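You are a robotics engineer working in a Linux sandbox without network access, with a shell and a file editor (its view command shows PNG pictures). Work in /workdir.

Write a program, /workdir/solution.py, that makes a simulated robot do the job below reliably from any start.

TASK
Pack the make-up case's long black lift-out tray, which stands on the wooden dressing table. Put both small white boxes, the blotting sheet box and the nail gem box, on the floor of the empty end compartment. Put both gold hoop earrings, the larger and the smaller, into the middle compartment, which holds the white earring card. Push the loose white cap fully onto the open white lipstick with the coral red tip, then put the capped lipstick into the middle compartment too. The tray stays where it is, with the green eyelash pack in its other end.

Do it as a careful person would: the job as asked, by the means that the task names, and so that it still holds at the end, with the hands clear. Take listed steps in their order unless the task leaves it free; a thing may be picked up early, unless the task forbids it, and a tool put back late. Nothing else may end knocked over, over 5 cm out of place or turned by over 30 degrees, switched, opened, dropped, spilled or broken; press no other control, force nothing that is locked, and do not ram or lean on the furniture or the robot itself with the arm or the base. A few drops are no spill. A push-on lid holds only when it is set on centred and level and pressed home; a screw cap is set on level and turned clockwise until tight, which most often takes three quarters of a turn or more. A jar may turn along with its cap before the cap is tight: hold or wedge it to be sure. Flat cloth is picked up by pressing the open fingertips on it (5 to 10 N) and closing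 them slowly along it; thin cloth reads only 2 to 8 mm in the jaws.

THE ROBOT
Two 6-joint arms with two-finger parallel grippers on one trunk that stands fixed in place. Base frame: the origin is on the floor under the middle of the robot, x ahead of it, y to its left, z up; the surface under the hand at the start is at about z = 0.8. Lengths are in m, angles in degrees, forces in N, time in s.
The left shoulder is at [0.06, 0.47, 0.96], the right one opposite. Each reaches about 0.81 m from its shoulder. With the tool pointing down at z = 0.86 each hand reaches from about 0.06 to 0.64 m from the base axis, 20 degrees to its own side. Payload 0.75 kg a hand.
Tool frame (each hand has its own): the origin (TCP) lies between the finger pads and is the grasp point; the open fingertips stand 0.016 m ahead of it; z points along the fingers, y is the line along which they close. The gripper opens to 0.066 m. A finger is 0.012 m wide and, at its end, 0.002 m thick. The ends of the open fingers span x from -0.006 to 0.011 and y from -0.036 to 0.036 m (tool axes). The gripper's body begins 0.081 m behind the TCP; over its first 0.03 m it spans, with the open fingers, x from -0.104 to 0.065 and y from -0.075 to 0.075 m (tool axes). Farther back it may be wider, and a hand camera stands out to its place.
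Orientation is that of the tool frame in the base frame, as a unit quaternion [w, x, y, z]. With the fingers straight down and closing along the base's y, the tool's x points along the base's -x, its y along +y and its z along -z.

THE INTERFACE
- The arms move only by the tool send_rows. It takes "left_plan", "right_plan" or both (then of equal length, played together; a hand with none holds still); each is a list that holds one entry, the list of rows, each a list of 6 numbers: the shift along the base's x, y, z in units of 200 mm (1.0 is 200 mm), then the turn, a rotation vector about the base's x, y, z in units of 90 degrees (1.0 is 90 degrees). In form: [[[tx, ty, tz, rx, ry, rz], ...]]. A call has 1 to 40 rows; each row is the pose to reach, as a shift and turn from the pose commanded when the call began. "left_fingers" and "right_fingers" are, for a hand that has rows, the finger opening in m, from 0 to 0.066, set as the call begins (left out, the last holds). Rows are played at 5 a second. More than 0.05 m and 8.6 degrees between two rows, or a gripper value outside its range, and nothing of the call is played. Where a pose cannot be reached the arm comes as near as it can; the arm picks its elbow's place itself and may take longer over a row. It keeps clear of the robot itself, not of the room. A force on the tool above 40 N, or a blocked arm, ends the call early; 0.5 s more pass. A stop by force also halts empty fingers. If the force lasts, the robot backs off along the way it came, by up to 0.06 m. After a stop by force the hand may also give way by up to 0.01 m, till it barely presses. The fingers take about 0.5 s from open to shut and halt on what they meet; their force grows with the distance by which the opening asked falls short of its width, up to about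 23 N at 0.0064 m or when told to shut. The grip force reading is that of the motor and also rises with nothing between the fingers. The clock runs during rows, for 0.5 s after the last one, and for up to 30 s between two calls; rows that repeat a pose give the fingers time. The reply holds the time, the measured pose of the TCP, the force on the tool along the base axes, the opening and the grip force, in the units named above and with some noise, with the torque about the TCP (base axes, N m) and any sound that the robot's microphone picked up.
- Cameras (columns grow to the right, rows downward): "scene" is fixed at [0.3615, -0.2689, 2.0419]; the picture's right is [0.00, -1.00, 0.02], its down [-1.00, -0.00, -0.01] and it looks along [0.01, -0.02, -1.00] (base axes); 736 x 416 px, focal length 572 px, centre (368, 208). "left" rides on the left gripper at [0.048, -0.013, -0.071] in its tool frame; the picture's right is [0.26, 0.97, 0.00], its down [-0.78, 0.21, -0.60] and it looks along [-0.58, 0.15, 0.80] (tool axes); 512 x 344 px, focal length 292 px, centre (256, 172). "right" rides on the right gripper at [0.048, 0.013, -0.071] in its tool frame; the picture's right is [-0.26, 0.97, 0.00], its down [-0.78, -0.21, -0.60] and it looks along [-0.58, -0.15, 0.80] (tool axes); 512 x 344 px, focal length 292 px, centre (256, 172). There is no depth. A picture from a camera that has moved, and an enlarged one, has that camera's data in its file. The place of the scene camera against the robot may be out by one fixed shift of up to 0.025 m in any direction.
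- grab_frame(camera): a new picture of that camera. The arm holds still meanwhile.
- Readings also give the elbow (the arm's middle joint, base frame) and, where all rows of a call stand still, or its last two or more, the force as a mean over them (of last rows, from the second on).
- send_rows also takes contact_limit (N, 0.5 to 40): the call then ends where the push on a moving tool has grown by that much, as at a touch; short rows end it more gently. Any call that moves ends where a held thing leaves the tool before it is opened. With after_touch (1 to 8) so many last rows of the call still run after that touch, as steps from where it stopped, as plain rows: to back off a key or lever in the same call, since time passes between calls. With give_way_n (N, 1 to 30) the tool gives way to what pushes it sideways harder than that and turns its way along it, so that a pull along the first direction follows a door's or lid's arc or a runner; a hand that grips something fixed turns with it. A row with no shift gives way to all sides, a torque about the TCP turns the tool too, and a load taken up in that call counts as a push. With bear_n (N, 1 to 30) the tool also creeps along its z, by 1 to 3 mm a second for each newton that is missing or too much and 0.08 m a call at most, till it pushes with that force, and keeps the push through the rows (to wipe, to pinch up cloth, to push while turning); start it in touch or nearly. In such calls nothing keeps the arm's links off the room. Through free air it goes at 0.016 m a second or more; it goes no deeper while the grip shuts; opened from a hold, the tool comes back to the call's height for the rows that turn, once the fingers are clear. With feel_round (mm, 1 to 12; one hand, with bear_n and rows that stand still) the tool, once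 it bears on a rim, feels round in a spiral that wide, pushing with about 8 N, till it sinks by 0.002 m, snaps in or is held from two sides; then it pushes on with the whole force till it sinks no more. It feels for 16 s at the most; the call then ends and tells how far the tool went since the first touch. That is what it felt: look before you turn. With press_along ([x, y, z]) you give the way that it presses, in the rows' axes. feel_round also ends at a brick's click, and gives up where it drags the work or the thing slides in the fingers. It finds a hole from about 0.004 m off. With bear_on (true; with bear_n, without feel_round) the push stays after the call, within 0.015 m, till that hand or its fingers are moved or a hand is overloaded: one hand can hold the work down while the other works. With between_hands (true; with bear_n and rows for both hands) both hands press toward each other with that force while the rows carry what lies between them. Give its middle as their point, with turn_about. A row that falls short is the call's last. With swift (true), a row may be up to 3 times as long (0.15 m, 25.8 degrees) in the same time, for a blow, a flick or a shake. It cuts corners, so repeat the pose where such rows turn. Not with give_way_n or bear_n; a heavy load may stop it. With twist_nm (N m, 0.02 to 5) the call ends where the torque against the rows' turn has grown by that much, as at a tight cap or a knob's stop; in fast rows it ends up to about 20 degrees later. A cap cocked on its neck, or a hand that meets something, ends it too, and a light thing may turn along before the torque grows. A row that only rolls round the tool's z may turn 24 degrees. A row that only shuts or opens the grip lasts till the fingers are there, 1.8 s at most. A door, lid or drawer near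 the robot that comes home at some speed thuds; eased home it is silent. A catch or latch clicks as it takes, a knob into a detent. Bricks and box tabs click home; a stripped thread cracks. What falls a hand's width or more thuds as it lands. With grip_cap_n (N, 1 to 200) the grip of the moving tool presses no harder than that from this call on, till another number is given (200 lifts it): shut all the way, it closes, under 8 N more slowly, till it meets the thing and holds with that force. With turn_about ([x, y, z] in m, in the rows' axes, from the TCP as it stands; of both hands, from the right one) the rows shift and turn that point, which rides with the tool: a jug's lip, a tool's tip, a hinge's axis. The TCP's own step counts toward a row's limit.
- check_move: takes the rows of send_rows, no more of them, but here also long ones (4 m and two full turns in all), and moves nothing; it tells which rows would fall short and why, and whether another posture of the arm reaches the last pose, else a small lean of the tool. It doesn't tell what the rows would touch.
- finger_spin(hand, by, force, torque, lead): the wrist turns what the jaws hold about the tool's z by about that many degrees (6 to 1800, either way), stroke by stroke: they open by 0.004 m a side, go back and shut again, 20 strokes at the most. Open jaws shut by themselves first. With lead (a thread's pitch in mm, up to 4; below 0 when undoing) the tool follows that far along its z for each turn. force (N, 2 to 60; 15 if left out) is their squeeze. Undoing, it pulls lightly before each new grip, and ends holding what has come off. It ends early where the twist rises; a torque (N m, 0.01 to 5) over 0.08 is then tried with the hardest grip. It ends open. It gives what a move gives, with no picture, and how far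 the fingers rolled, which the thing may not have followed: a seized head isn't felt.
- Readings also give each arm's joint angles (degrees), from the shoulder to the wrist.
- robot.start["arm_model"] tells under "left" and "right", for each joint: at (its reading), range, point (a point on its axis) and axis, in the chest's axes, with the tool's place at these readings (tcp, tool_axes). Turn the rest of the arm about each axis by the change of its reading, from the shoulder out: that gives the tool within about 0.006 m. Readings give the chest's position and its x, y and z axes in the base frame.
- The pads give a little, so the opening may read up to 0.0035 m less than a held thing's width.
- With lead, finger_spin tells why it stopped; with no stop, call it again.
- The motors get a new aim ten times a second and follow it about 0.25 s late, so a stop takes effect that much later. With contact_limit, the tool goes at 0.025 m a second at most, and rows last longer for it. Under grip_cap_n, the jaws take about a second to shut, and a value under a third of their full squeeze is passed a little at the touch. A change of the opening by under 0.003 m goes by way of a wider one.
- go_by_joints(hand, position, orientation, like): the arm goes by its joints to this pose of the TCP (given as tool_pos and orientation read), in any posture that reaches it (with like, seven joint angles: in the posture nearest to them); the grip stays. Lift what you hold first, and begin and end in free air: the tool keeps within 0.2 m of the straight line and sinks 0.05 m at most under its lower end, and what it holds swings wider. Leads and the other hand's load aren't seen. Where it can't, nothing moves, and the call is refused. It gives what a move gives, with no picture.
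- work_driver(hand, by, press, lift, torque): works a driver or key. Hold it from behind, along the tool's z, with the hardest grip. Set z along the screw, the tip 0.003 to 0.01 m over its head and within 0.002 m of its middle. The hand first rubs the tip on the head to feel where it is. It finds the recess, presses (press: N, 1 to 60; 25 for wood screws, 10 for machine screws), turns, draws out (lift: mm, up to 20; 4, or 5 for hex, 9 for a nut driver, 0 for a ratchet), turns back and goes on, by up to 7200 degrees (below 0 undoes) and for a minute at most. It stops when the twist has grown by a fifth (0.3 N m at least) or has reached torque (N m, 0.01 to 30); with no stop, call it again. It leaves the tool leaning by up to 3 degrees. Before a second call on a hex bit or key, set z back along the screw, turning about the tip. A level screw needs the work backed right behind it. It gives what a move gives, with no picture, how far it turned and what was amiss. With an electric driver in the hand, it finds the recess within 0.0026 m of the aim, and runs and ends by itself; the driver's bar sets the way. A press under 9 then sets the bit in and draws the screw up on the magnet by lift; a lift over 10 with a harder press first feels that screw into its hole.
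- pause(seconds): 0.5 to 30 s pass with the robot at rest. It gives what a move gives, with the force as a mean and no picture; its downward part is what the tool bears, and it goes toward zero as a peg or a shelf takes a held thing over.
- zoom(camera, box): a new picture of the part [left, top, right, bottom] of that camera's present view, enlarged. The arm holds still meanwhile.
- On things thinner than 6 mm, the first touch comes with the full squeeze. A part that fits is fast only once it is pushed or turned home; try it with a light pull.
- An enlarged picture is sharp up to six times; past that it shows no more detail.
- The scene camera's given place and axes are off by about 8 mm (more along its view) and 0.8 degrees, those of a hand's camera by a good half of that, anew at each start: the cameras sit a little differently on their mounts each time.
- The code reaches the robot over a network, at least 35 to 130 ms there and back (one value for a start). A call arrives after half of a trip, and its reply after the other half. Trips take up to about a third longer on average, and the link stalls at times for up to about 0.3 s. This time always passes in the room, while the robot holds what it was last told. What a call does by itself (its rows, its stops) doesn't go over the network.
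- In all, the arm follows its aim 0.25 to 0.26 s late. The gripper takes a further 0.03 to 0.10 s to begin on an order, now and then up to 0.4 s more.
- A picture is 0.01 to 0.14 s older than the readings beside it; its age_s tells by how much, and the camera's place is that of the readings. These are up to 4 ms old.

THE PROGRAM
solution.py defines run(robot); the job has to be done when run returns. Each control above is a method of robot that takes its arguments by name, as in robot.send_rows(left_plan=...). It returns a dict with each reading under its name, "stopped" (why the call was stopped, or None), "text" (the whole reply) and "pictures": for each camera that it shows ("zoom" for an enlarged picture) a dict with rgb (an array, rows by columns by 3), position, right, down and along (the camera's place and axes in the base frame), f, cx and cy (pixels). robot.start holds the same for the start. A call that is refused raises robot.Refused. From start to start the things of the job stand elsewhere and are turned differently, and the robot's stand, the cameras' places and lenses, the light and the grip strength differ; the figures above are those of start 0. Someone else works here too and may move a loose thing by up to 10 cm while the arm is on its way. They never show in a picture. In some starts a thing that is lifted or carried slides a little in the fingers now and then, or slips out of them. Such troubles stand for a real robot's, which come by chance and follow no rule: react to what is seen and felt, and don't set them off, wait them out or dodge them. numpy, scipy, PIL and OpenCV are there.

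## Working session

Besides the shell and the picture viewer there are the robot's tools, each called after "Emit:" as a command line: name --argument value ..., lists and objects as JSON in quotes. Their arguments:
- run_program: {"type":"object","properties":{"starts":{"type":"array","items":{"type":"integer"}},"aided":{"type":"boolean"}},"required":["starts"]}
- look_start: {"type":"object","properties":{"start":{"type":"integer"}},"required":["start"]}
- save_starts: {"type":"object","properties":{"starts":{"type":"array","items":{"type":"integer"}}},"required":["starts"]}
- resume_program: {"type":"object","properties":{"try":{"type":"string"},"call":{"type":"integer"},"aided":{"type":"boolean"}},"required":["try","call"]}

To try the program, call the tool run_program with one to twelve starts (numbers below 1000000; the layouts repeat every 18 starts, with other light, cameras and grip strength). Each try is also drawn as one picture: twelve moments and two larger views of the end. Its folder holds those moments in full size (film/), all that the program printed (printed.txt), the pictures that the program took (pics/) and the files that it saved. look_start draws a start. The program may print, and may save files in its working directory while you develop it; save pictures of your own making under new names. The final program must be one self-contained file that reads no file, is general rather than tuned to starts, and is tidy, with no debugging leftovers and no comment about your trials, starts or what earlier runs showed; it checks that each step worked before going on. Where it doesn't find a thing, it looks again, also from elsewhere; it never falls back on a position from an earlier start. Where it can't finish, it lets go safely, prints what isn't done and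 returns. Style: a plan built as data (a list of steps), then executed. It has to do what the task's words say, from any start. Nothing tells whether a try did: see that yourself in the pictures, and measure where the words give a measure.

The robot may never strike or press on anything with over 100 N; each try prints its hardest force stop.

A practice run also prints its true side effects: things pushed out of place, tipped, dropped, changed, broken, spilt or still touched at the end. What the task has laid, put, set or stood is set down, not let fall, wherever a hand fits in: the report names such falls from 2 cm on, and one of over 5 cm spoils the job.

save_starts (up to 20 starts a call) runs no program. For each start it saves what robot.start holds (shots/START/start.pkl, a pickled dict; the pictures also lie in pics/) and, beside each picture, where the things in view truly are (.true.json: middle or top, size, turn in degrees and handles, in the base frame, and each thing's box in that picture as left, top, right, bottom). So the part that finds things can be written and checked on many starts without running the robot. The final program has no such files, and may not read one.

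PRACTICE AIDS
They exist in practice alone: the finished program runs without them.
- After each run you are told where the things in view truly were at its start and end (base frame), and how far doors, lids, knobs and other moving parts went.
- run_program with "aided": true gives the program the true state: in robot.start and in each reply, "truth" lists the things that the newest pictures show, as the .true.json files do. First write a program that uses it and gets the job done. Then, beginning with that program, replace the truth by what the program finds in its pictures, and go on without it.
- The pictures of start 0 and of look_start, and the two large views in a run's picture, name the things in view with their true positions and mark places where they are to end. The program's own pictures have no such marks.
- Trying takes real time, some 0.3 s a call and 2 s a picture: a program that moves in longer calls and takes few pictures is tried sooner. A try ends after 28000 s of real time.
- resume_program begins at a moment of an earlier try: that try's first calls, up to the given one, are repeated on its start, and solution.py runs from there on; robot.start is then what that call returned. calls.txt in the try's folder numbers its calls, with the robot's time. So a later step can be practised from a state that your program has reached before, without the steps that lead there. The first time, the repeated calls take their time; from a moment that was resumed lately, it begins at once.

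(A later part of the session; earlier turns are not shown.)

Emit:
run_program --starts '[34,22,36,39,40,50,43,46,33,29]' --aided true

```text
start 34: the program ran to its end; ended at 613 s after 398 calls; force stops 1, the hardest at 40 N; side effects: none; picture: runs/030_start34/film.png
truly, at the start (base frame, m): blotting sheet box middle [0.347, 0.307, 0.811], turned -38.0 degrees; lift-out tray card compartment top [0.275, -0.186, 0.803], turned 91.0 degrees; nail gem box middle [0.36, 0.175, 0.811], turned -76.0 degrees; hoop earring middle [0.345, -0.318, 0.802], turned -78.0 degrees; lift-out tray jewellery compartment top [0.273, -0.067, 0.803], turned 91.0 degrees; hoop earring middle [0.452, 0.209, 0.802], turned 162.0 degrees; lipstick middle [0.401, -0.244, 0.833], turned 24.0 degrees; false eyelash pack middle [0.271, 0.052, 0.812], turned 93.0 degrees; lipstick cap middle [0.27, -0.3, 0.823], turned -90.0 degrees; make-up case left latch middle [0.532, -0.134, 1.267], turned to -0.0 degrees (shut 0.0, open 120.0); lift-out tray middle [0.273, -0.067, 0.826], turned 91.0 degrees; earring card middle [0.245, -0.068, 0.803], turned 105.0 degrees; make-up case plain lid middle [0.672, -0.229, 1.139], turned to -0.0 degrees (shut 0.0, open 92.0); make-up case handle lid middle [0.672, -0.032, 1.14], turned to -0.0 degrees (shut 0.0, open 92.0); bronzer compact lid middle [0.54, 0.2, 0.813], turned to -0.0 degrees (shut 0.0, open 120.0); bronzer compact middle [0.54, 0.2, 0.804], turned -90.0 degrees
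truly, at the end (base frame, m): blotting sheet box middle [0.318, -0.187, 0.814], turned -89.0 degrees; lift-out tray card compartment top [0.274, -0.186, 0.803], turned 91.0 degrees; nail gem box middle [0.255, -0.185, 0.814], turned -89.0 degrees; hoop earring middle [0.25, -0.054, 0.805], turned -75.0 degrees; lift-out tray jewellery compartment top [0.272, -0.067, 0.803], turned 91.0 degrees; hoop earring middle [0.25, -0.077, 0.808], turned -48.0 degrees; lipstick middle [0.313, -0.041, 0.836], turned 25.0 degrees; earring card middle [0.245, -0.068, 0.803], turned 105.0 degrees; lift-out tray middle [0.272, -0.067, 0.826], turned 91.0 degrees; lipstick cap middle [0.313, -0.041, 0.853], turned 48.0 degrees; false eyelash pack middle [0.27, 0.052, 0.812], turned 93.0 degrees
truly, parts that move: make-up case left latch turns from 0 (shut) to 120 (open) degrees: -0 at the start, -0 to -0 on the way, -0 at the end; make-up case plain lid turns from 0 (shut) to 92 (open) degrees: -0 at the start, -0 to -0 on the way, -0 at the end; make-up case handle lid turns from 0 (shut) to 92 (open) degrees: -0 at the start, -0 to -0 on the way, -0 at the end; bronzer compact lid turns from 0 (shut) to 120 (open) degrees: -0 at the start, -0 to -0 on the way, -0 at the end; make-up case handle turns from 0 (shut) to 88 (open) degrees: 0 at the start, 0 to 0 on the way, 0 at the end
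While trying to put the second hoop into the middle compartment: stopped in row 7 (left hand): the held thing left the tool; the commanded pose is now the measured one.
While trying to put the second hoop into the middle compartment: stopped in row 10 (left hand): the held thing left the tool; the commanded pose is now the measured one.
The tray is packed.

start 22: the program ran to its end; ended at 453 s after 311 calls; force stops 0; side effects: none; picture: runs/030_start22/film.png
truly, at the start (base frame, m): blotting sheet box middle [0.255, 0.349, 0.811], turned 119.0 degrees; lift-out tray card compartment top [0.345, 0.058, 0.803], turned -82.0 degrees; nail gem box middle [0.341, 0.223, 0.811], turned 12.0 degrees; hoop earring middle [0.466, -0.424, 0.802], turned 179.0 degrees; lift-out tray jewellery compartment top [0.362, -0.06, 0.803], turned -82.0 degrees; hoop earring middle [0.579, 0.069, 0.802], turned -163.0 degrees; lipstick middle [0.231, -0.251, 0.833], turned 147.0 degrees; make-up case left latch middle [0.532, -0.134, 1.267], turned to -0.0 degrees (shut 0.0, open 120.0); false eyelash pack middle [0.379, -0.178, 0.812], turned -80.0 degrees; lipstick cap middle [0.27, -0.3, 0.823], turned -90.0 degrees; lift-out tray middle [0.362, -0.06, 0.826], turned -82.0 degrees; earring card middle [0.39, -0.056, 0.803], turned -68.0 degrees; make-up case upper plain-side tray middle [0.672, -0.193, 1.045], slid to 0.0 (shut 0.0, open 0.115); make-up case plain lid middle [0.672, -0.229, 1.139], turned to -0.0 degrees (shut 0.0, open 92.0); bronzer compact lid middle [0.54, 0.2, 0.813], turned to -0.0 degrees (shut 0.0, open 120.0); bronzer compact middle [0.54, 0.2, 0.804], turned -90.0 degrees
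truly, at the end (base frame, m): blotting sheet box middle [0.322, 0.057, 0.814], turned -81.0 degrees; lift-out tray card compartment top [0.343, 0.058, 0.803], turned -81.0 degrees; nail gem box middle [0.385, 0.065, 0.814], turned -81.0 degrees; hoop earring middle [0.384, -0.04, 0.808], turned -96.0 degrees; lift-out tray jewellery compartment top [0.361, -0.06, 0.803], turned -81.0 degrees; hoop earring middle [0.389, -0.063, 0.805], turned -164.0 degrees; lipstick middle [0.326, -0.086, 0.836], turned 171.0 degrees; lipstick cap middle [0.326, -0.086, 0.853], turned -80.0 degrees; false eyelash pack middle [0.379, -0.177, 0.812], turned -79.0 degrees; lift-out tray middle [0.361, -0.06, 0.826], turned -81.0 degrees; earring card middle [0.388, -0.056, 0.803], turned -67.0 degrees
truly, parts that move: make-up case left latch turns from 0 (shut) to 120 (open) degrees: -0 at the start, -0 to -0 on the way, -0 at the end; make-up case upper plain-side tray slides from 0 (shut) to 115 (open) mm: 0 at the start, 0 to 0 on the way, 0 at the end; make-up case plain lid turns from 0 (shut) to 92 (open) degrees: -0 at the start, -0 to -0 on the way, -0 at the end; bronzer compact lid turns from 0 (shut) to 120 (open) degrees: -0 at the start, -0 to -0 on the way, -0 at the end; make-up case handle lid turns from 0 (shut) to 92 (open) degrees: -0 at the start, -0 to -0 on the way, -0 at the end; straightener arm turns from 0 (shut) to 7 (open) degrees: -0 at the start, -0 to -0 on the way, -0 at the end
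The tray is packed.

start 36: the program ran to its end; ended at 414 s after 275 calls; force stops 0; side effects: none; picture: runs/030_start36/film.png
truly, at the start (base frame, m): blotting sheet box middle [0.338, -0.121, 0.811], turned -26.0 degrees; lift-out tray card compartment top [0.346, -0.497, 0.803], turned 96.0 degrees; nail gem box middle [0.465, -0.012, 0.811], turned -116.0 degrees; hoop earring middle [0.447, -0.719, 0.802], turned 176.0 degrees; lift-out tray jewellery compartment top [0.334, -0.379, 0.803], turned 96.0 degrees; hoop earring middle [0.614, -0.264, 0.802], turned 33.0 degrees; lipstick middle [0.395, -0.719, 0.833], turned -56.0 degrees; hair straightener cord middle [0.63, 0.556, 0.809]; hair straightener plug middle [0.65, 0.688, 0.95], turned 0.0 degrees; hair straightener middle [0.579, 0.261, 0.822], turned -90.0 degrees; lift-out tray middle [0.334, -0.379, 0.826], turned 96.0 degrees; false eyelash pack middle [0.322, -0.261, 0.812], turned 98.0 degrees; straightener arm middle [0.585, 0.244, 0.848], turned to -0.0 degrees (shut 0.0, open 7.0); earring card middle [0.306, -0.382, 0.803], turned 110.0 degrees; heat mat middle [0.585, 0.26, 0.802], turned -90.0 degrees; make-up case left latch middle [0.582, -0.484, 1.267], turned to -0.0 degrees (shut 0.0, open 120.0)
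truly, at the end (base frame, m): blotting sheet box middle [0.325, -0.497, 0.814], turned -84.0 degrees; lift-out tray card compartment top [0.345, -0.498, 0.803], turned 96.0 degrees; nail gem box middle [0.388, -0.49, 0.814], turned -84.0 degrees; hoop earring middle [0.31, -0.368, 0.805], turned -81.0 degrees; lift-out tray jewellery compartment top [0.333, -0.379, 0.803], turned 96.0 degrees; hoop earring middle [0.312, -0.391, 0.808], turned -8.0 degrees; lipstick middle [0.375, -0.398, 0.836], turned -21.0 degrees; false eyelash pack middle [0.321, -0.261, 0.812], turned 98.0 degrees; earring card middle [0.306, -0.382, 0.803], turned 110.0 degrees; lift-out tray middle [0.333, -0.379, 0.826], turned 96.0 degrees; lipstick cap middle [0.375, -0.398, 0.853], turned -54.0 degrees
truly, parts that move: straightener arm turns from 0 (shut) to 7 (open) degrees: -0 at the start, -0 to -0 on the way, -0 at the end; make-up case left latch turns from 0 (shut) to 120 (open) degrees: -0 at the start, -0 to -0 on the way, -0 at the end; bronzer compact lid turns from 0 (shut) to 120 (open) degrees: -0 at the start, -0 to -0 on the way, -0 at the end; make-up case upper handle-side tray slides from 0 (shut) to 115 (open) mm: 0 at the start, 0 to 0 on the way, 0 at the end; make-up case handle lid turns from 0 (shut) to 92 (open) degrees: -0 at the start, -0 to -0 on the way, -0 at the end; make-up case plain lid turns from 0 (shut) to 92 (open) degrees: -0 at the start, -0 to -0 on the way, -0 at the end
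While trying to put the first hoop into the middle compartment: stopped in row 19 (right hand): the held thing left the tool; the commanded pose is now the measured one.
The tray is packed.

start 39: the program ran to its end; ended at 649 s after 420 calls; force stops 0; side effects: none; picture: runs/030_start39/film.png
truly, at the start (base frame, m): blotting sheet box middle [0.307, 0.357, 0.811], turned 18.0 degrees; lift-out tray card compartment top [0.331, -0.017, 0.803], turned 74.0 degrees; nail gem box middle [0.445, 0.397, 0.811], turned 150.0 degrees; hoop earring middle [0.633, -0.241, 0.802], turned 17.0 degrees; lift-out tray jewellery compartment top [0.363, 0.098, 0.803], turned 74.0 degrees; hoop earring middle [0.582, 0.266, 0.802], turned -95.0 degrees; lipstick middle [0.407, -0.278, 0.833], turned -69.0 degrees; lipstick cap middle [0.32, -0.15, 0.823], turned -90.0 degrees; lift-out tray middle [0.363, 0.098, 0.826], turned 74.0 degrees; false eyelash pack middle [0.395, 0.213, 0.812], turned 76.0 degrees; earring card middle [0.336, 0.105, 0.803], turned 88.0 degrees; make-up case left latch middle [0.582, 0.016, 1.267], turned to -0.0 degrees (shut 0.0, open 120.0); make-up case handle lid middle [0.722, 0.118, 1.14], turned to -0.0 degrees (shut 0.0, open 92.0); bronzer compact lid middle [0.59, 0.35, 0.813], turned to -0.0 degrees (shut 0.0, open 120.0); bronzer compact middle [0.59, 0.35, 0.804], turned -90.0 degrees
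truly, at the end (base frame, m): blotting sheet box middle [0.373, -0.025, 0.814], turned -106.0 degrees; lift-out tray card compartment top [0.331, -0.015, 0.803], turned 75.0 degrees; nail gem box middle [0.31, -0.009, 0.814], turned 77.0 degrees; hoop earring middle [0.344, 0.115, 0.808], turned 129.0 degrees; lift-out tray jewellery compartment top [0.363, 0.1, 0.803], turned 75.0 degrees; hoop earring middle [0.336, 0.097, 0.805], turned -109.0 degrees; lipstick middle [0.392, 0.062, 0.836], turned -68.0 degrees; earring card middle [0.335, 0.107, 0.803], turned 88.0 degrees; lift-out tray middle [0.363, 0.1, 0.826], turned 75.0 degrees; lipstick cap middle [0.392, 0.062, 0.853], turned -104.0 degrees; false eyelash pack middle [0.394, 0.214, 0.812], turned 76.0 degrees
truly, parts that move: make-up case left latch turns from 0 (shut) to 120 (open) degrees: -0 at the start, -0 to -0 on the way, -0 at the end; make-up case handle lid turns from 0 (shut) to 92 (open) degrees: -0 at the start, -0 to -0 on the way, -0 at the end; bronzer compact lid turns from 0 (shut) to 120 (open) degrees: -0 at the start, -0 to -0 on the way, -0 at the end; make-up case upper plain-side tray slides from 0 (shut) to 115 (open) mm: 0 at the start, 0 to 0 on the way, 0 at the end; make-up case plain lid turns from 0 (shut) to 92 (open) degrees: -0 at the start, -0 to -0 on the way, -0 at the end
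While trying to put the second hoop into the middle compartment: the second hoop isn't in the hand.
While trying to put the second hoop into the middle compartment: stopped in row 16 (left hand): the held thing left the tool; the commanded pose is now the measured one.
While trying to put the capped lipstick into the middle compartment: the hand can't bring the lipstick to its place.
The tray is packed.

start 40: the program ran to its end; ended at 418 s after 284 calls; force stops 0; side effects: none; picture: runs/030_start40/film.png
truly, at the start (base frame, m): blotting sheet box middle [0.255, 0.349, 0.811], turned 119.0 degrees; nail gem box middle [0.341, 0.223, 0.811], turned 12.0 degrees; hoop earring middle [0.466, -0.424, 0.802], turned 179.0 degrees; lift-out tray jewellery compartment top [0.362, -0.06, 0.803], turned -82.0 degrees; hoop earring middle [0.579, 0.069, 0.802], turned -163.0 degrees; lipstick middle [0.231, -0.251, 0.833], turned 147.0 degrees; false eyelash pack middle [0.379, -0.178, 0.812], turned -80.0 degrees; lipstick cap middle [0.27, -0.3, 0.823], turned -90.0 degrees; lift-out tray middle [0.362, -0.06, 0.826], turned -82.0 degrees; earring card middle [0.39, -0.056, 0.803], turned -68.0 degrees; eyeshadow palette lid middle [0.606, -0.192, 1.052], turned to -0.0 degrees (shut 0.0, open 120.0); bronzer compact lid middle [0.54, 0.2, 0.813], turned to -0.0 degrees (shut 0.0, open 120.0); bronzer compact middle [0.54, 0.2, 0.804], turned -90.0 degrees; make-up case left latch middle [0.532, -0.134, 1.267], turned to -0.0 degrees (shut 0.0, open 120.0); make-up case handle lid middle [0.672, -0.032, 1.14], turned to -0.0 degrees (shut 0.0, open 92.0); brow gel cap middle [0.63, 0.191, 0.808], turned 90.0 degrees
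truly, at the end (base frame, m): blotting sheet box middle [0.386, 0.064, 0.814], turned 99.0 degrees; lift-out tray card compartment top [0.343, 0.058, 0.803], turned -81.0 degrees; nail gem box middle [0.323, 0.056, 0.814], turned -82.0 degrees; hoop earring middle [0.382, -0.042, 0.808], turned -96.0 degrees; lift-out tray jewellery compartment top [0.36, -0.06, 0.803], turned -81.0 degrees; hoop earring middle [0.384, -0.065, 0.805], turned -132.0 degrees; lipstick middle [0.326, -0.088, 0.836], turned 156.0 degrees; lipstick cap middle [0.326, -0.088, 0.853], turned -80.0 degrees; false eyelash pack middle [0.378, -0.177, 0.812], turned -79.0 degrees; lift-out tray middle [0.36, -0.06, 0.826], turned -81.0 degrees; earring card middle [0.389, -0.057, 0.803], turned -67.0 degrees
truly, parts that move: eyeshadow palette lid turns from 0 (shut) to 120 (open) degrees: -0 at the start, -0 to -0 on the way, -0 at the end; bronzer compact lid turns from 0 (shut) to 120 (open) degrees: -0 at the start, -0 to -0 on the way, -0 at the end; make-up case left latch turns from 0 (shut) to 120 (open) degrees: -0 at the start, -0 to -0 on the way, -0 at the end; make-up case handle lid turns from 0 (shut) to 92 (open) degrees: -0 at the start, -0 to -0 on the way, -0 at the end; make-up case plain lid turns from 0 (shut) to 92 (open) degrees: -0 at the start, -0 to -0 on the way, -0 at the end; straightener arm turns from 0 (shut) to 7 (open) degrees: -0 at the start, -0 to -0 on the way, -0 at the end
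The tray is packed.

start 50: the program ran to its end; ended at 462 s after 300 calls; force stops 0; side effects: none; picture: runs/030_start50/film.png
truly, at the start (base frame, m): blotting sheet box middle [0.343, 0.249, 0.811], turned 16.0 degrees; lift-out tray card compartment top [0.372, 0.075, 0.803], turned -90.0 degrees; nail gem box middle [0.478, 0.302, 0.811], turned -141.0 degrees; hoop earring middle [0.48, -0.321, 0.802], turned -104.0 degrees; lift-out tray jewellery compartment top [0.371, -0.044, 0.803], turned -90.0 degrees; hoop earring middle [0.527, 0.125, 0.802], turned 92.0 degrees; lipstick middle [0.473, -0.265, 0.833], turned -73.0 degrees; false eyelash pack middle [0.37, -0.163, 0.812], turned -88.0 degrees; lipstick cap middle [0.32, -0.25, 0.823], turned -90.0 degrees; lift-out tray middle [0.371, -0.044, 0.826], turned -90.0 degrees; earring card middle [0.399, -0.044, 0.803], turned -76.0 degrees; make-up case left latch middle [0.582, -0.084, 1.267], turned to -0.0 degrees (shut 0.0, open 120.0); make-up case upper plain-side tray middle [0.722, -0.143, 1.045], slid to 0.0 (shut 0.0, open 0.115); make-up case plain lid middle [0.722, -0.179, 1.139], turned to -0.0 degrees (shut 0.0, open 92.0); make-up case middle [0.722, -0.082, 0.965], turned 0.0 degrees; make-up case handle lid middle [0.722, 0.018, 1.14], turned to -0.0 degrees (shut 0.0, open 92.0)
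truly, at the end (base frame, m): blotting sheet box middle [0.414, 0.076, 0.814], turned -90.0 degrees; lift-out tray card compartment top [0.37, 0.075, 0.803], turned -90.0 degrees; nail gem box middle [0.35, 0.076, 0.814], turned 90.0 degrees; hoop earring middle [0.396, -0.055, 0.808], turned -82.0 degrees; lift-out tray jewellery compartment top [0.37, -0.044, 0.803], turned -90.0 degrees; hoop earring middle [0.399, -0.027, 0.805], turned 126.0 degrees; lipstick middle [0.333, -0.019, 0.836], turned -73.0 degrees; lipstick cap middle [0.333, -0.019, 0.853], turned -15.0 degrees; false eyelash pack middle [0.37, -0.163, 0.812], turned -88.0 degrees; lift-out tray middle [0.37, -0.044, 0.826], turned -90.0 degrees; earring card middle [0.398, -0.044, 0.803], turned -76.0 degrees
truly, parts that move: make-up case left latch turns from 0 (shut) to 120 (open) degrees: -0 at the start, -0 to -0 on the way, -0 at the end; make-up case upper plain-side tray slides from 0 (shut) to 115 (open) mm: 0 at the start, 0 to 0 on the way, 0 at the end; make-up case plain lid turns from 0 (shut) to 92 (open) degrees: -0 at the start, -0 to -0 on the way, -0 at the end; make-up case handle lid turns from 0 (shut) to 92 (open) degrees: -0 at the start, -0 to -0 on the way, -0 at the end; bronzer compact lid turns from 0 (shut) to 120 (open) degrees: -0 at the start, -0 to -0 on the way, -0 at the end
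The tray is packed.

start 43: the program ran to its end; ended at 420 s after 268 calls; force stops 0; side effects: none; picture: runs/030_start43/film.png
truly, at the start (base frame, m): blotting sheet box middle [0.376, 0.755, 0.811], turned -16.0 degrees; lift-out tray card compartment top [0.332, 0.393, 0.803], turned 91.0 degrees; nail gem box middle [0.451, 0.847, 0.811], turned 170.0 degrees; hoop earring middle [0.609, 0.208, 0.802], turned -53.0 degrees; lift-out tray jewellery compartment top [0.331, 0.512, 0.803], turned 91.0 degrees; hoop earring middle [0.559, 0.633, 0.802], turned -94.0 degrees; lipstick middle [0.392, 0.213, 0.833], turned -6.0 degrees; make-up case left latch middle [0.582, 0.416, 1.267], turned to -0.0 degrees (shut 0.0, open 120.0); foundation jar lid middle [0.63, -0.491, 0.847], turned -75.0 degrees; foundation jar middle [0.63, -0.491, 0.828], turned -75.0 degrees; lipstick cap middle [0.32, 0.25, 0.823], turned -90.0 degrees; perfume bottle cap middle [0.652, -0.602, 0.859], turned -75.0 degrees; lip balm pot lid middle [0.649, -0.537, 0.821], turned -80.0 degrees; hair cream tube middle [0.713, -0.543, 0.967], turned -72.0 degrees; lip balm pot middle [0.649, -0.537, 0.811], turned -80.0 degrees; lift-out tray middle [0.331, 0.512, 0.826], turned 91.0 degrees
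truly, at the end (base frame, m): blotting sheet box middle [0.375, 0.394, 0.814], turned -89.0 degrees; lift-out tray card compartment top [0.331, 0.393, 0.803], turned 91.0 degrees; nail gem box middle [0.31, 0.394, 0.814], turned 90.0 degrees; hoop earring middle [0.308, 0.501, 0.805], turned 116.0 degrees; lift-out tray jewellery compartment top [0.33, 0.512, 0.803], turned 91.0 degrees; hoop earring middle [0.308, 0.524, 0.808], turned 124.0 degrees; lipstick middle [0.37, 0.49, 0.836], turned 39.0 degrees
truly, parts that move: make-up case left latch turns from 0 (shut) to 120 (open) degrees: -0 at the start, -0 to -0 on the way, -0 at the end; bronzer compact lid turns from 0 (shut) to 120 (open) degrees: -0 at the start, -0 to -0 on the way, -0 at the end; make-up case handle lid turns from 0 (shut) to 92 (open) degrees: -0 at the start, -0 to -0 on the way, -0 at the end; make-up case plain lid turns from 0 (shut) to 92 (open) degrees: -0 at the start, -0 to -0 on the way, -0 at the end
The tray is packed.

start 46: the program ran to its end; ended at 499 s after 332 calls; force stops 0; side effects: none; picture: runs/030_start46/film.png
truly, at the start (base frame, m): blotting sheet box middle [0.33, 0.244, 0.811], turned 31.0 degrees; lift-out tray card compartment top [0.36, 0.038, 0.803], turned -109.0 degrees; nail gem box middle [0.445, 0.191, 0.811], turned -100.0 degrees; hoop earring middle [0.507, -0.386, 0.802], turned -41.0 degrees; lift-out tray jewellery compartment top [0.321, -0.075, 0.803], turned -109.0 degrees; hoop earring middle [0.528, 0.091, 0.802], turned 47.0 degrees; lipstick middle [0.447, -0.303, 0.833], turned -148.0 degrees; lift-out tray middle [0.321, -0.075, 0.826], turned -109.0 degrees; lipstick cap middle [0.27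, -0.3, 0.823], turned -90.0 degrees; earring card middle [0.347, -0.084, 0.803], turned -95.0 degrees; false eyelash pack middle [0.282, -0.188, 0.812], turned -107.0 degrees; make-up case left latch middle [0.532, -0.134, 1.267], turned to -0.0 degrees (shut 0.0, open 120.0); bronzer compact lid middle [0.54, 0.2, 0.813], turned to -0.0 degrees (shut 0.0, open 120.0); bronzer compact middle [0.54, 0.2, 0.804], turned -90.0 degrees; make-up case handle lid middle [0.672, -0.032, 1.14], turned to -0.0 degrees (shut 0.0, open 92.0); make-up case plain lid middle [0.672, -0.229, 1.139], turned to -0.0 degrees (shut 0.0, open 92.0)
truly, at the end (base frame, m): blotting sheet box middle [0.397, 0.022, 0.814], turned 72.0 degrees; lift-out tray card compartment top [0.357, 0.039, 0.803], turned -108.0 degrees; nail gem box middle [0.337, 0.045, 0.814], turned -108.0 degrees; hoop earring middle [0.337, -0.094, 0.808], turned 19.0 degrees; lift-out tray jewellery compartment top [0.319, -0.074, 0.803], turned -108.0 degrees; hoop earring middle [0.346, -0.071, 0.805], turned 44.0 degrees; lipstick middle [0.275, -0.087, 0.836], turned 118.0 degrees; lipstick cap middle [0.275, -0.087, 0.853], turned -79.0 degrees; false eyelash pack middle [0.282, -0.187, 0.812], turned -106.0 degrees; lift-out tray middle [0.319, -0.074, 0.826], turned -108.0 degrees; earring card middle [0.347, -0.083, 0.803], turned -95.0 degrees
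truly, parts that move: make-up case left latch turns from 0 (shut) to 120 (open) degrees: -0 at the start, -0 to -0 on the way, -0 at the end; bronzer compact lid turns from 0 (shut) to 120 (open) degrees: -0 at the start, -0 to -0 on the way, -0 at the end; make-up case handle lid turns from 0 (shut) to 92 (open) degrees: -0 at the start, -0 to -0 on the way, -0 at the end; make-up case plain lid turns from 0 (shut) to 92 (open) degrees: -0 at the start, -0 to -0 on the way, -0 at the end
While trying to put the second hoop into the middle compartment: stopped in row 6 (right hand): the held thing left the tool; the commanded pose is now the measured one.
The tray is packed.

start 33: the program ran to its end; ended at 427 s after 280 calls; force stops 0; side effects: none; picture: runs/030_start33/film.png
truly, at the start (base frame, m): blotting sheet box middle [0.259, 0.327, 0.811], turned -45.0 degrees; lift-out tray card compartment top [0.346, 0.155, 0.803], turned -103.0 degrees; nail gem box middle [0.419, 0.297, 0.811], turned -25.0 degrees; hoop earring middle [0.548, -0.359, 0.802], turned 146.0 degrees; lift-out tray jewellery compartment top [0.319, 0.039, 0.803], turned -103.0 degrees; hoop earring middle [0.564, 0.066, 0.802], turned -104.0 degrees; lipstick middle [0.326, -0.383, 0.833], turned 1.0 degrees; lift-out tray middle [0.319, 0.039, 0.826], turned -103.0 degrees; earring card middle [0.346, 0.033, 0.803], turned -89.0 degrees; make-up case upper plain-side tray middle [0.672, -0.193, 1.045], slid to 0.0 (shut 0.0, open 0.115); make-up case plain lid middle [0.672, -0.229, 1.139], turned to -0.0 degrees (shut 0.0, open 92.0); lipstick cap middle [0.27, -0.3, 0.823], turned -90.0 degrees; false eyelash pack middle [0.292, -0.077, 0.812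], turned -101.0 degrees; make-up case left latch middle [0.532, -0.134, 1.267], turned to -0.0 degrees (shut 0.0, open 120.0); bronzer compact lid middle [0.54, 0.2, 0.813], turned to -0.0 degrees (shut 0.0, open 120.0); bronzer compact middle [0.54, 0.2, 0.804], turned -90.0 degrees
truly, at the end (base frame, m): blotting sheet box middle [0.328, 0.162, 0.814], turned -103.0 degrees; lift-out tray card compartment top [0.346, 0.155, 0.803], turned -103.0 degrees; nail gem box middle [0.388, 0.145, 0.814], turned -103.0 degrees; hoop earring middle [0.341, 0.023, 0.805], turned -12.0 degrees; lift-out tray jewellery compartment top [0.318, 0.039, 0.803], turned -103.0 degrees; hoop earring middle [0.344, 0.048, 0.808], turned -44.0 degrees; lipstick middle [0.278, 0.026, 0.836], turned 108.0 degrees; lipstick cap middle [0.278, 0.026, 0.853], turned -12.0 degrees; false eyelash pack middle [0.291, -0.077, 0.812], turned -101.0 degrees; lift-out tray middle [0.318, 0.039, 0.826], turned -103.0 degrees; earring card middle [0.346, 0.033, 0.803], turned -89.0 degrees
truly, parts that move: make-up case upper plain-side tray slides from 0 (shut) to 115 (open) mm: 0 at the start, 0 to 0 on the way, 0 at the end; make-up case plain lid turns from 0 (shut) to 92 (open) degrees: -0 at the start, -0 to -0 on the way, -0 at the end; make-up case left latch turns from 0 (shut) to 120 (open) degrees: -0 at the start, -0 to -0 on the way, -0 at the end; bronzer compact lid turns from 0 (shut) to 120 (open) degrees: -0 at the start, -0 to -0 on the way, -0 at the end; make-up case handle lid turns from 0 (shut) to 92 (open) degrees: -0 at the start, -0 to -0 on the way, -0 at the end; straightener arm turns from 0 (shut) to 7 (open) degrees: -0 at the start, -0 to -0 on the way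, -0 at the end
The tray is packed.

start 29: the program ran to its end; ended at 423 s after 285 calls; force stops 0; side effects: none; picture: runs/030_start29/film.png
truly, at the start (base frame, m): blotting sheet box middle [0.448, 0.368, 0.811], turned -52.0 degrees; lift-out tray card compartment top [0.409, 0.082, 0.803], turned -102.0 degrees; nail gem box middle [0.458, 0.241, 0.811], turned 177.0 degrees; hoop earring middle [0.489, -0.292, 0.802], turned -10.0 degrees; lift-out tray jewellery compartment top [0.385, -0.035, 0.803], turned -102.0 degrees; hoop earring middle [0.591, 0.123, 0.802], turned -165.0 degrees; lipstick middle [0.387, -0.388, 0.833], turned -147.0 degrees; lipstick cap middle [0.32, -0.25, 0.823], turned -90.0 degrees; false eyelash pack middle [0.361, -0.152, 0.812], turned -100.0 degrees; lift-out tray middle [0.385, -0.035, 0.826], turned -102.0 degrees; earring card middle [0.412, -0.041, 0.803], turned -88.0 degrees; make-up case left latch middle [0.582, -0.084, 1.267], turned to -0.0 degrees (shut 0.0, open 120.0); eyeshadow palette lid middle [0.656, -0.142, 1.052], turned to -0.0 degrees (shut 0.0, open 120.0); make-up case plain lid middle [0.722, -0.179, 1.139], turned to -0.0 degrees (shut 0.0, open 92.0); make-up case handle lid middle [0.722, 0.018, 1.14], turned to -0.0 degrees (shut 0.0, open 92.0)
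truly, at the end (base frame, m): blotting sheet box middle [0.391, 0.084, 0.814], turned -101.0 degrees; lift-out tray card compartment top [0.409, 0.081, 0.803], turned -102.0 degrees; nail gem box middle [0.452, 0.072, 0.814], turned 78.0 degrees; hoop earring middle [0.411, -0.03, 0.808], turned 22.0 degrees; lift-out tray jewellery compartment top [0.385, -0.035, 0.803], turned -102.0 degrees; hoop earring middle [0.402, -0.053, 0.805], turned -149.0 degrees; lipstick middle [0.343, -0.052, 0.836], turned -113.0 degrees; lipstick cap middle [0.343, -0.052, 0.853], turned -87.0 degrees; false eyelash pack middle [0.361, -0.152, 0.812], turned -100.0 degrees; lift-out tray middle [0.385, -0.035, 0.826], turned -102.0 degrees; earring card middle [0.413, -0.042, 0.803], turned -88.0 degrees
truly, parts that move: make-up case left latch turns from 0 (shut) to 120 (open) degrees: -0 at the start, -0 to -0 on the way, -0 at the end; eyeshadow palette lid turns from 0 (shut) to 120 (open) degrees: -0 at the start, -0 to -0 on the way, -0 at the end; make-up case plain lid turns from 0 (shut) to 92 (open) degrees: -0 at the start, -0 to -0 on the way, -0 at the end; make-up case handle lid turns from 0 (shut) to 92 (open) degrees: -0 at the start, -0 to -0 on the way, -0 at the end; bronzer compact lid turns from 0 (shut) to 120 (open) degrees: -0 at the start, -0 to -0 on the way, -0 at the end; straightener arm turns from 0 (shut) to 7 (open) degrees: -0 at the start, -0 to -0 on the way, -0 at the end
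While trying to put the first box into the end compartment: the first box isn't seen where it was.
The tray is packed.
```

```bash
cd /workdir; ls; cp -r dev dev_bak6; wc -l dev/p*.py; cat dev/build.sh; ls runs | tail -20
```

```text
__pycache__
dev
dev_bak1
dev_bak2
dev_bak3
dev_bak4
dev_bak5
pics
runs
shots
solution.py
start0
tools_truth.py
  291 dev/p1_kin.py
  284 dev/p2_arm.py
  346 dev/p3_see.py
  405 dev/p4_world.py
  521 dev/p5_job.py
 1847 total
#!/bin/bash
# build.sh [extra parts...]
cd /workdir/dev; cat p1_kin.py p2_arm.py p3_see.py p4_world.py $(ls p5_job.py 2>/dev/null) "$@" > ../solution.py; python -m py_compile ../solution.py && wc -l ../solution.py
028_start39
028_start42
028_start44
028_start45
028_start47
028_start48
028_start49
028_start50
029_start22
029_start34
030_start22
030_start29
030_start33
030_start34
030_start36
030_start39
030_start40
030_start43
030_start46
030_start50
```

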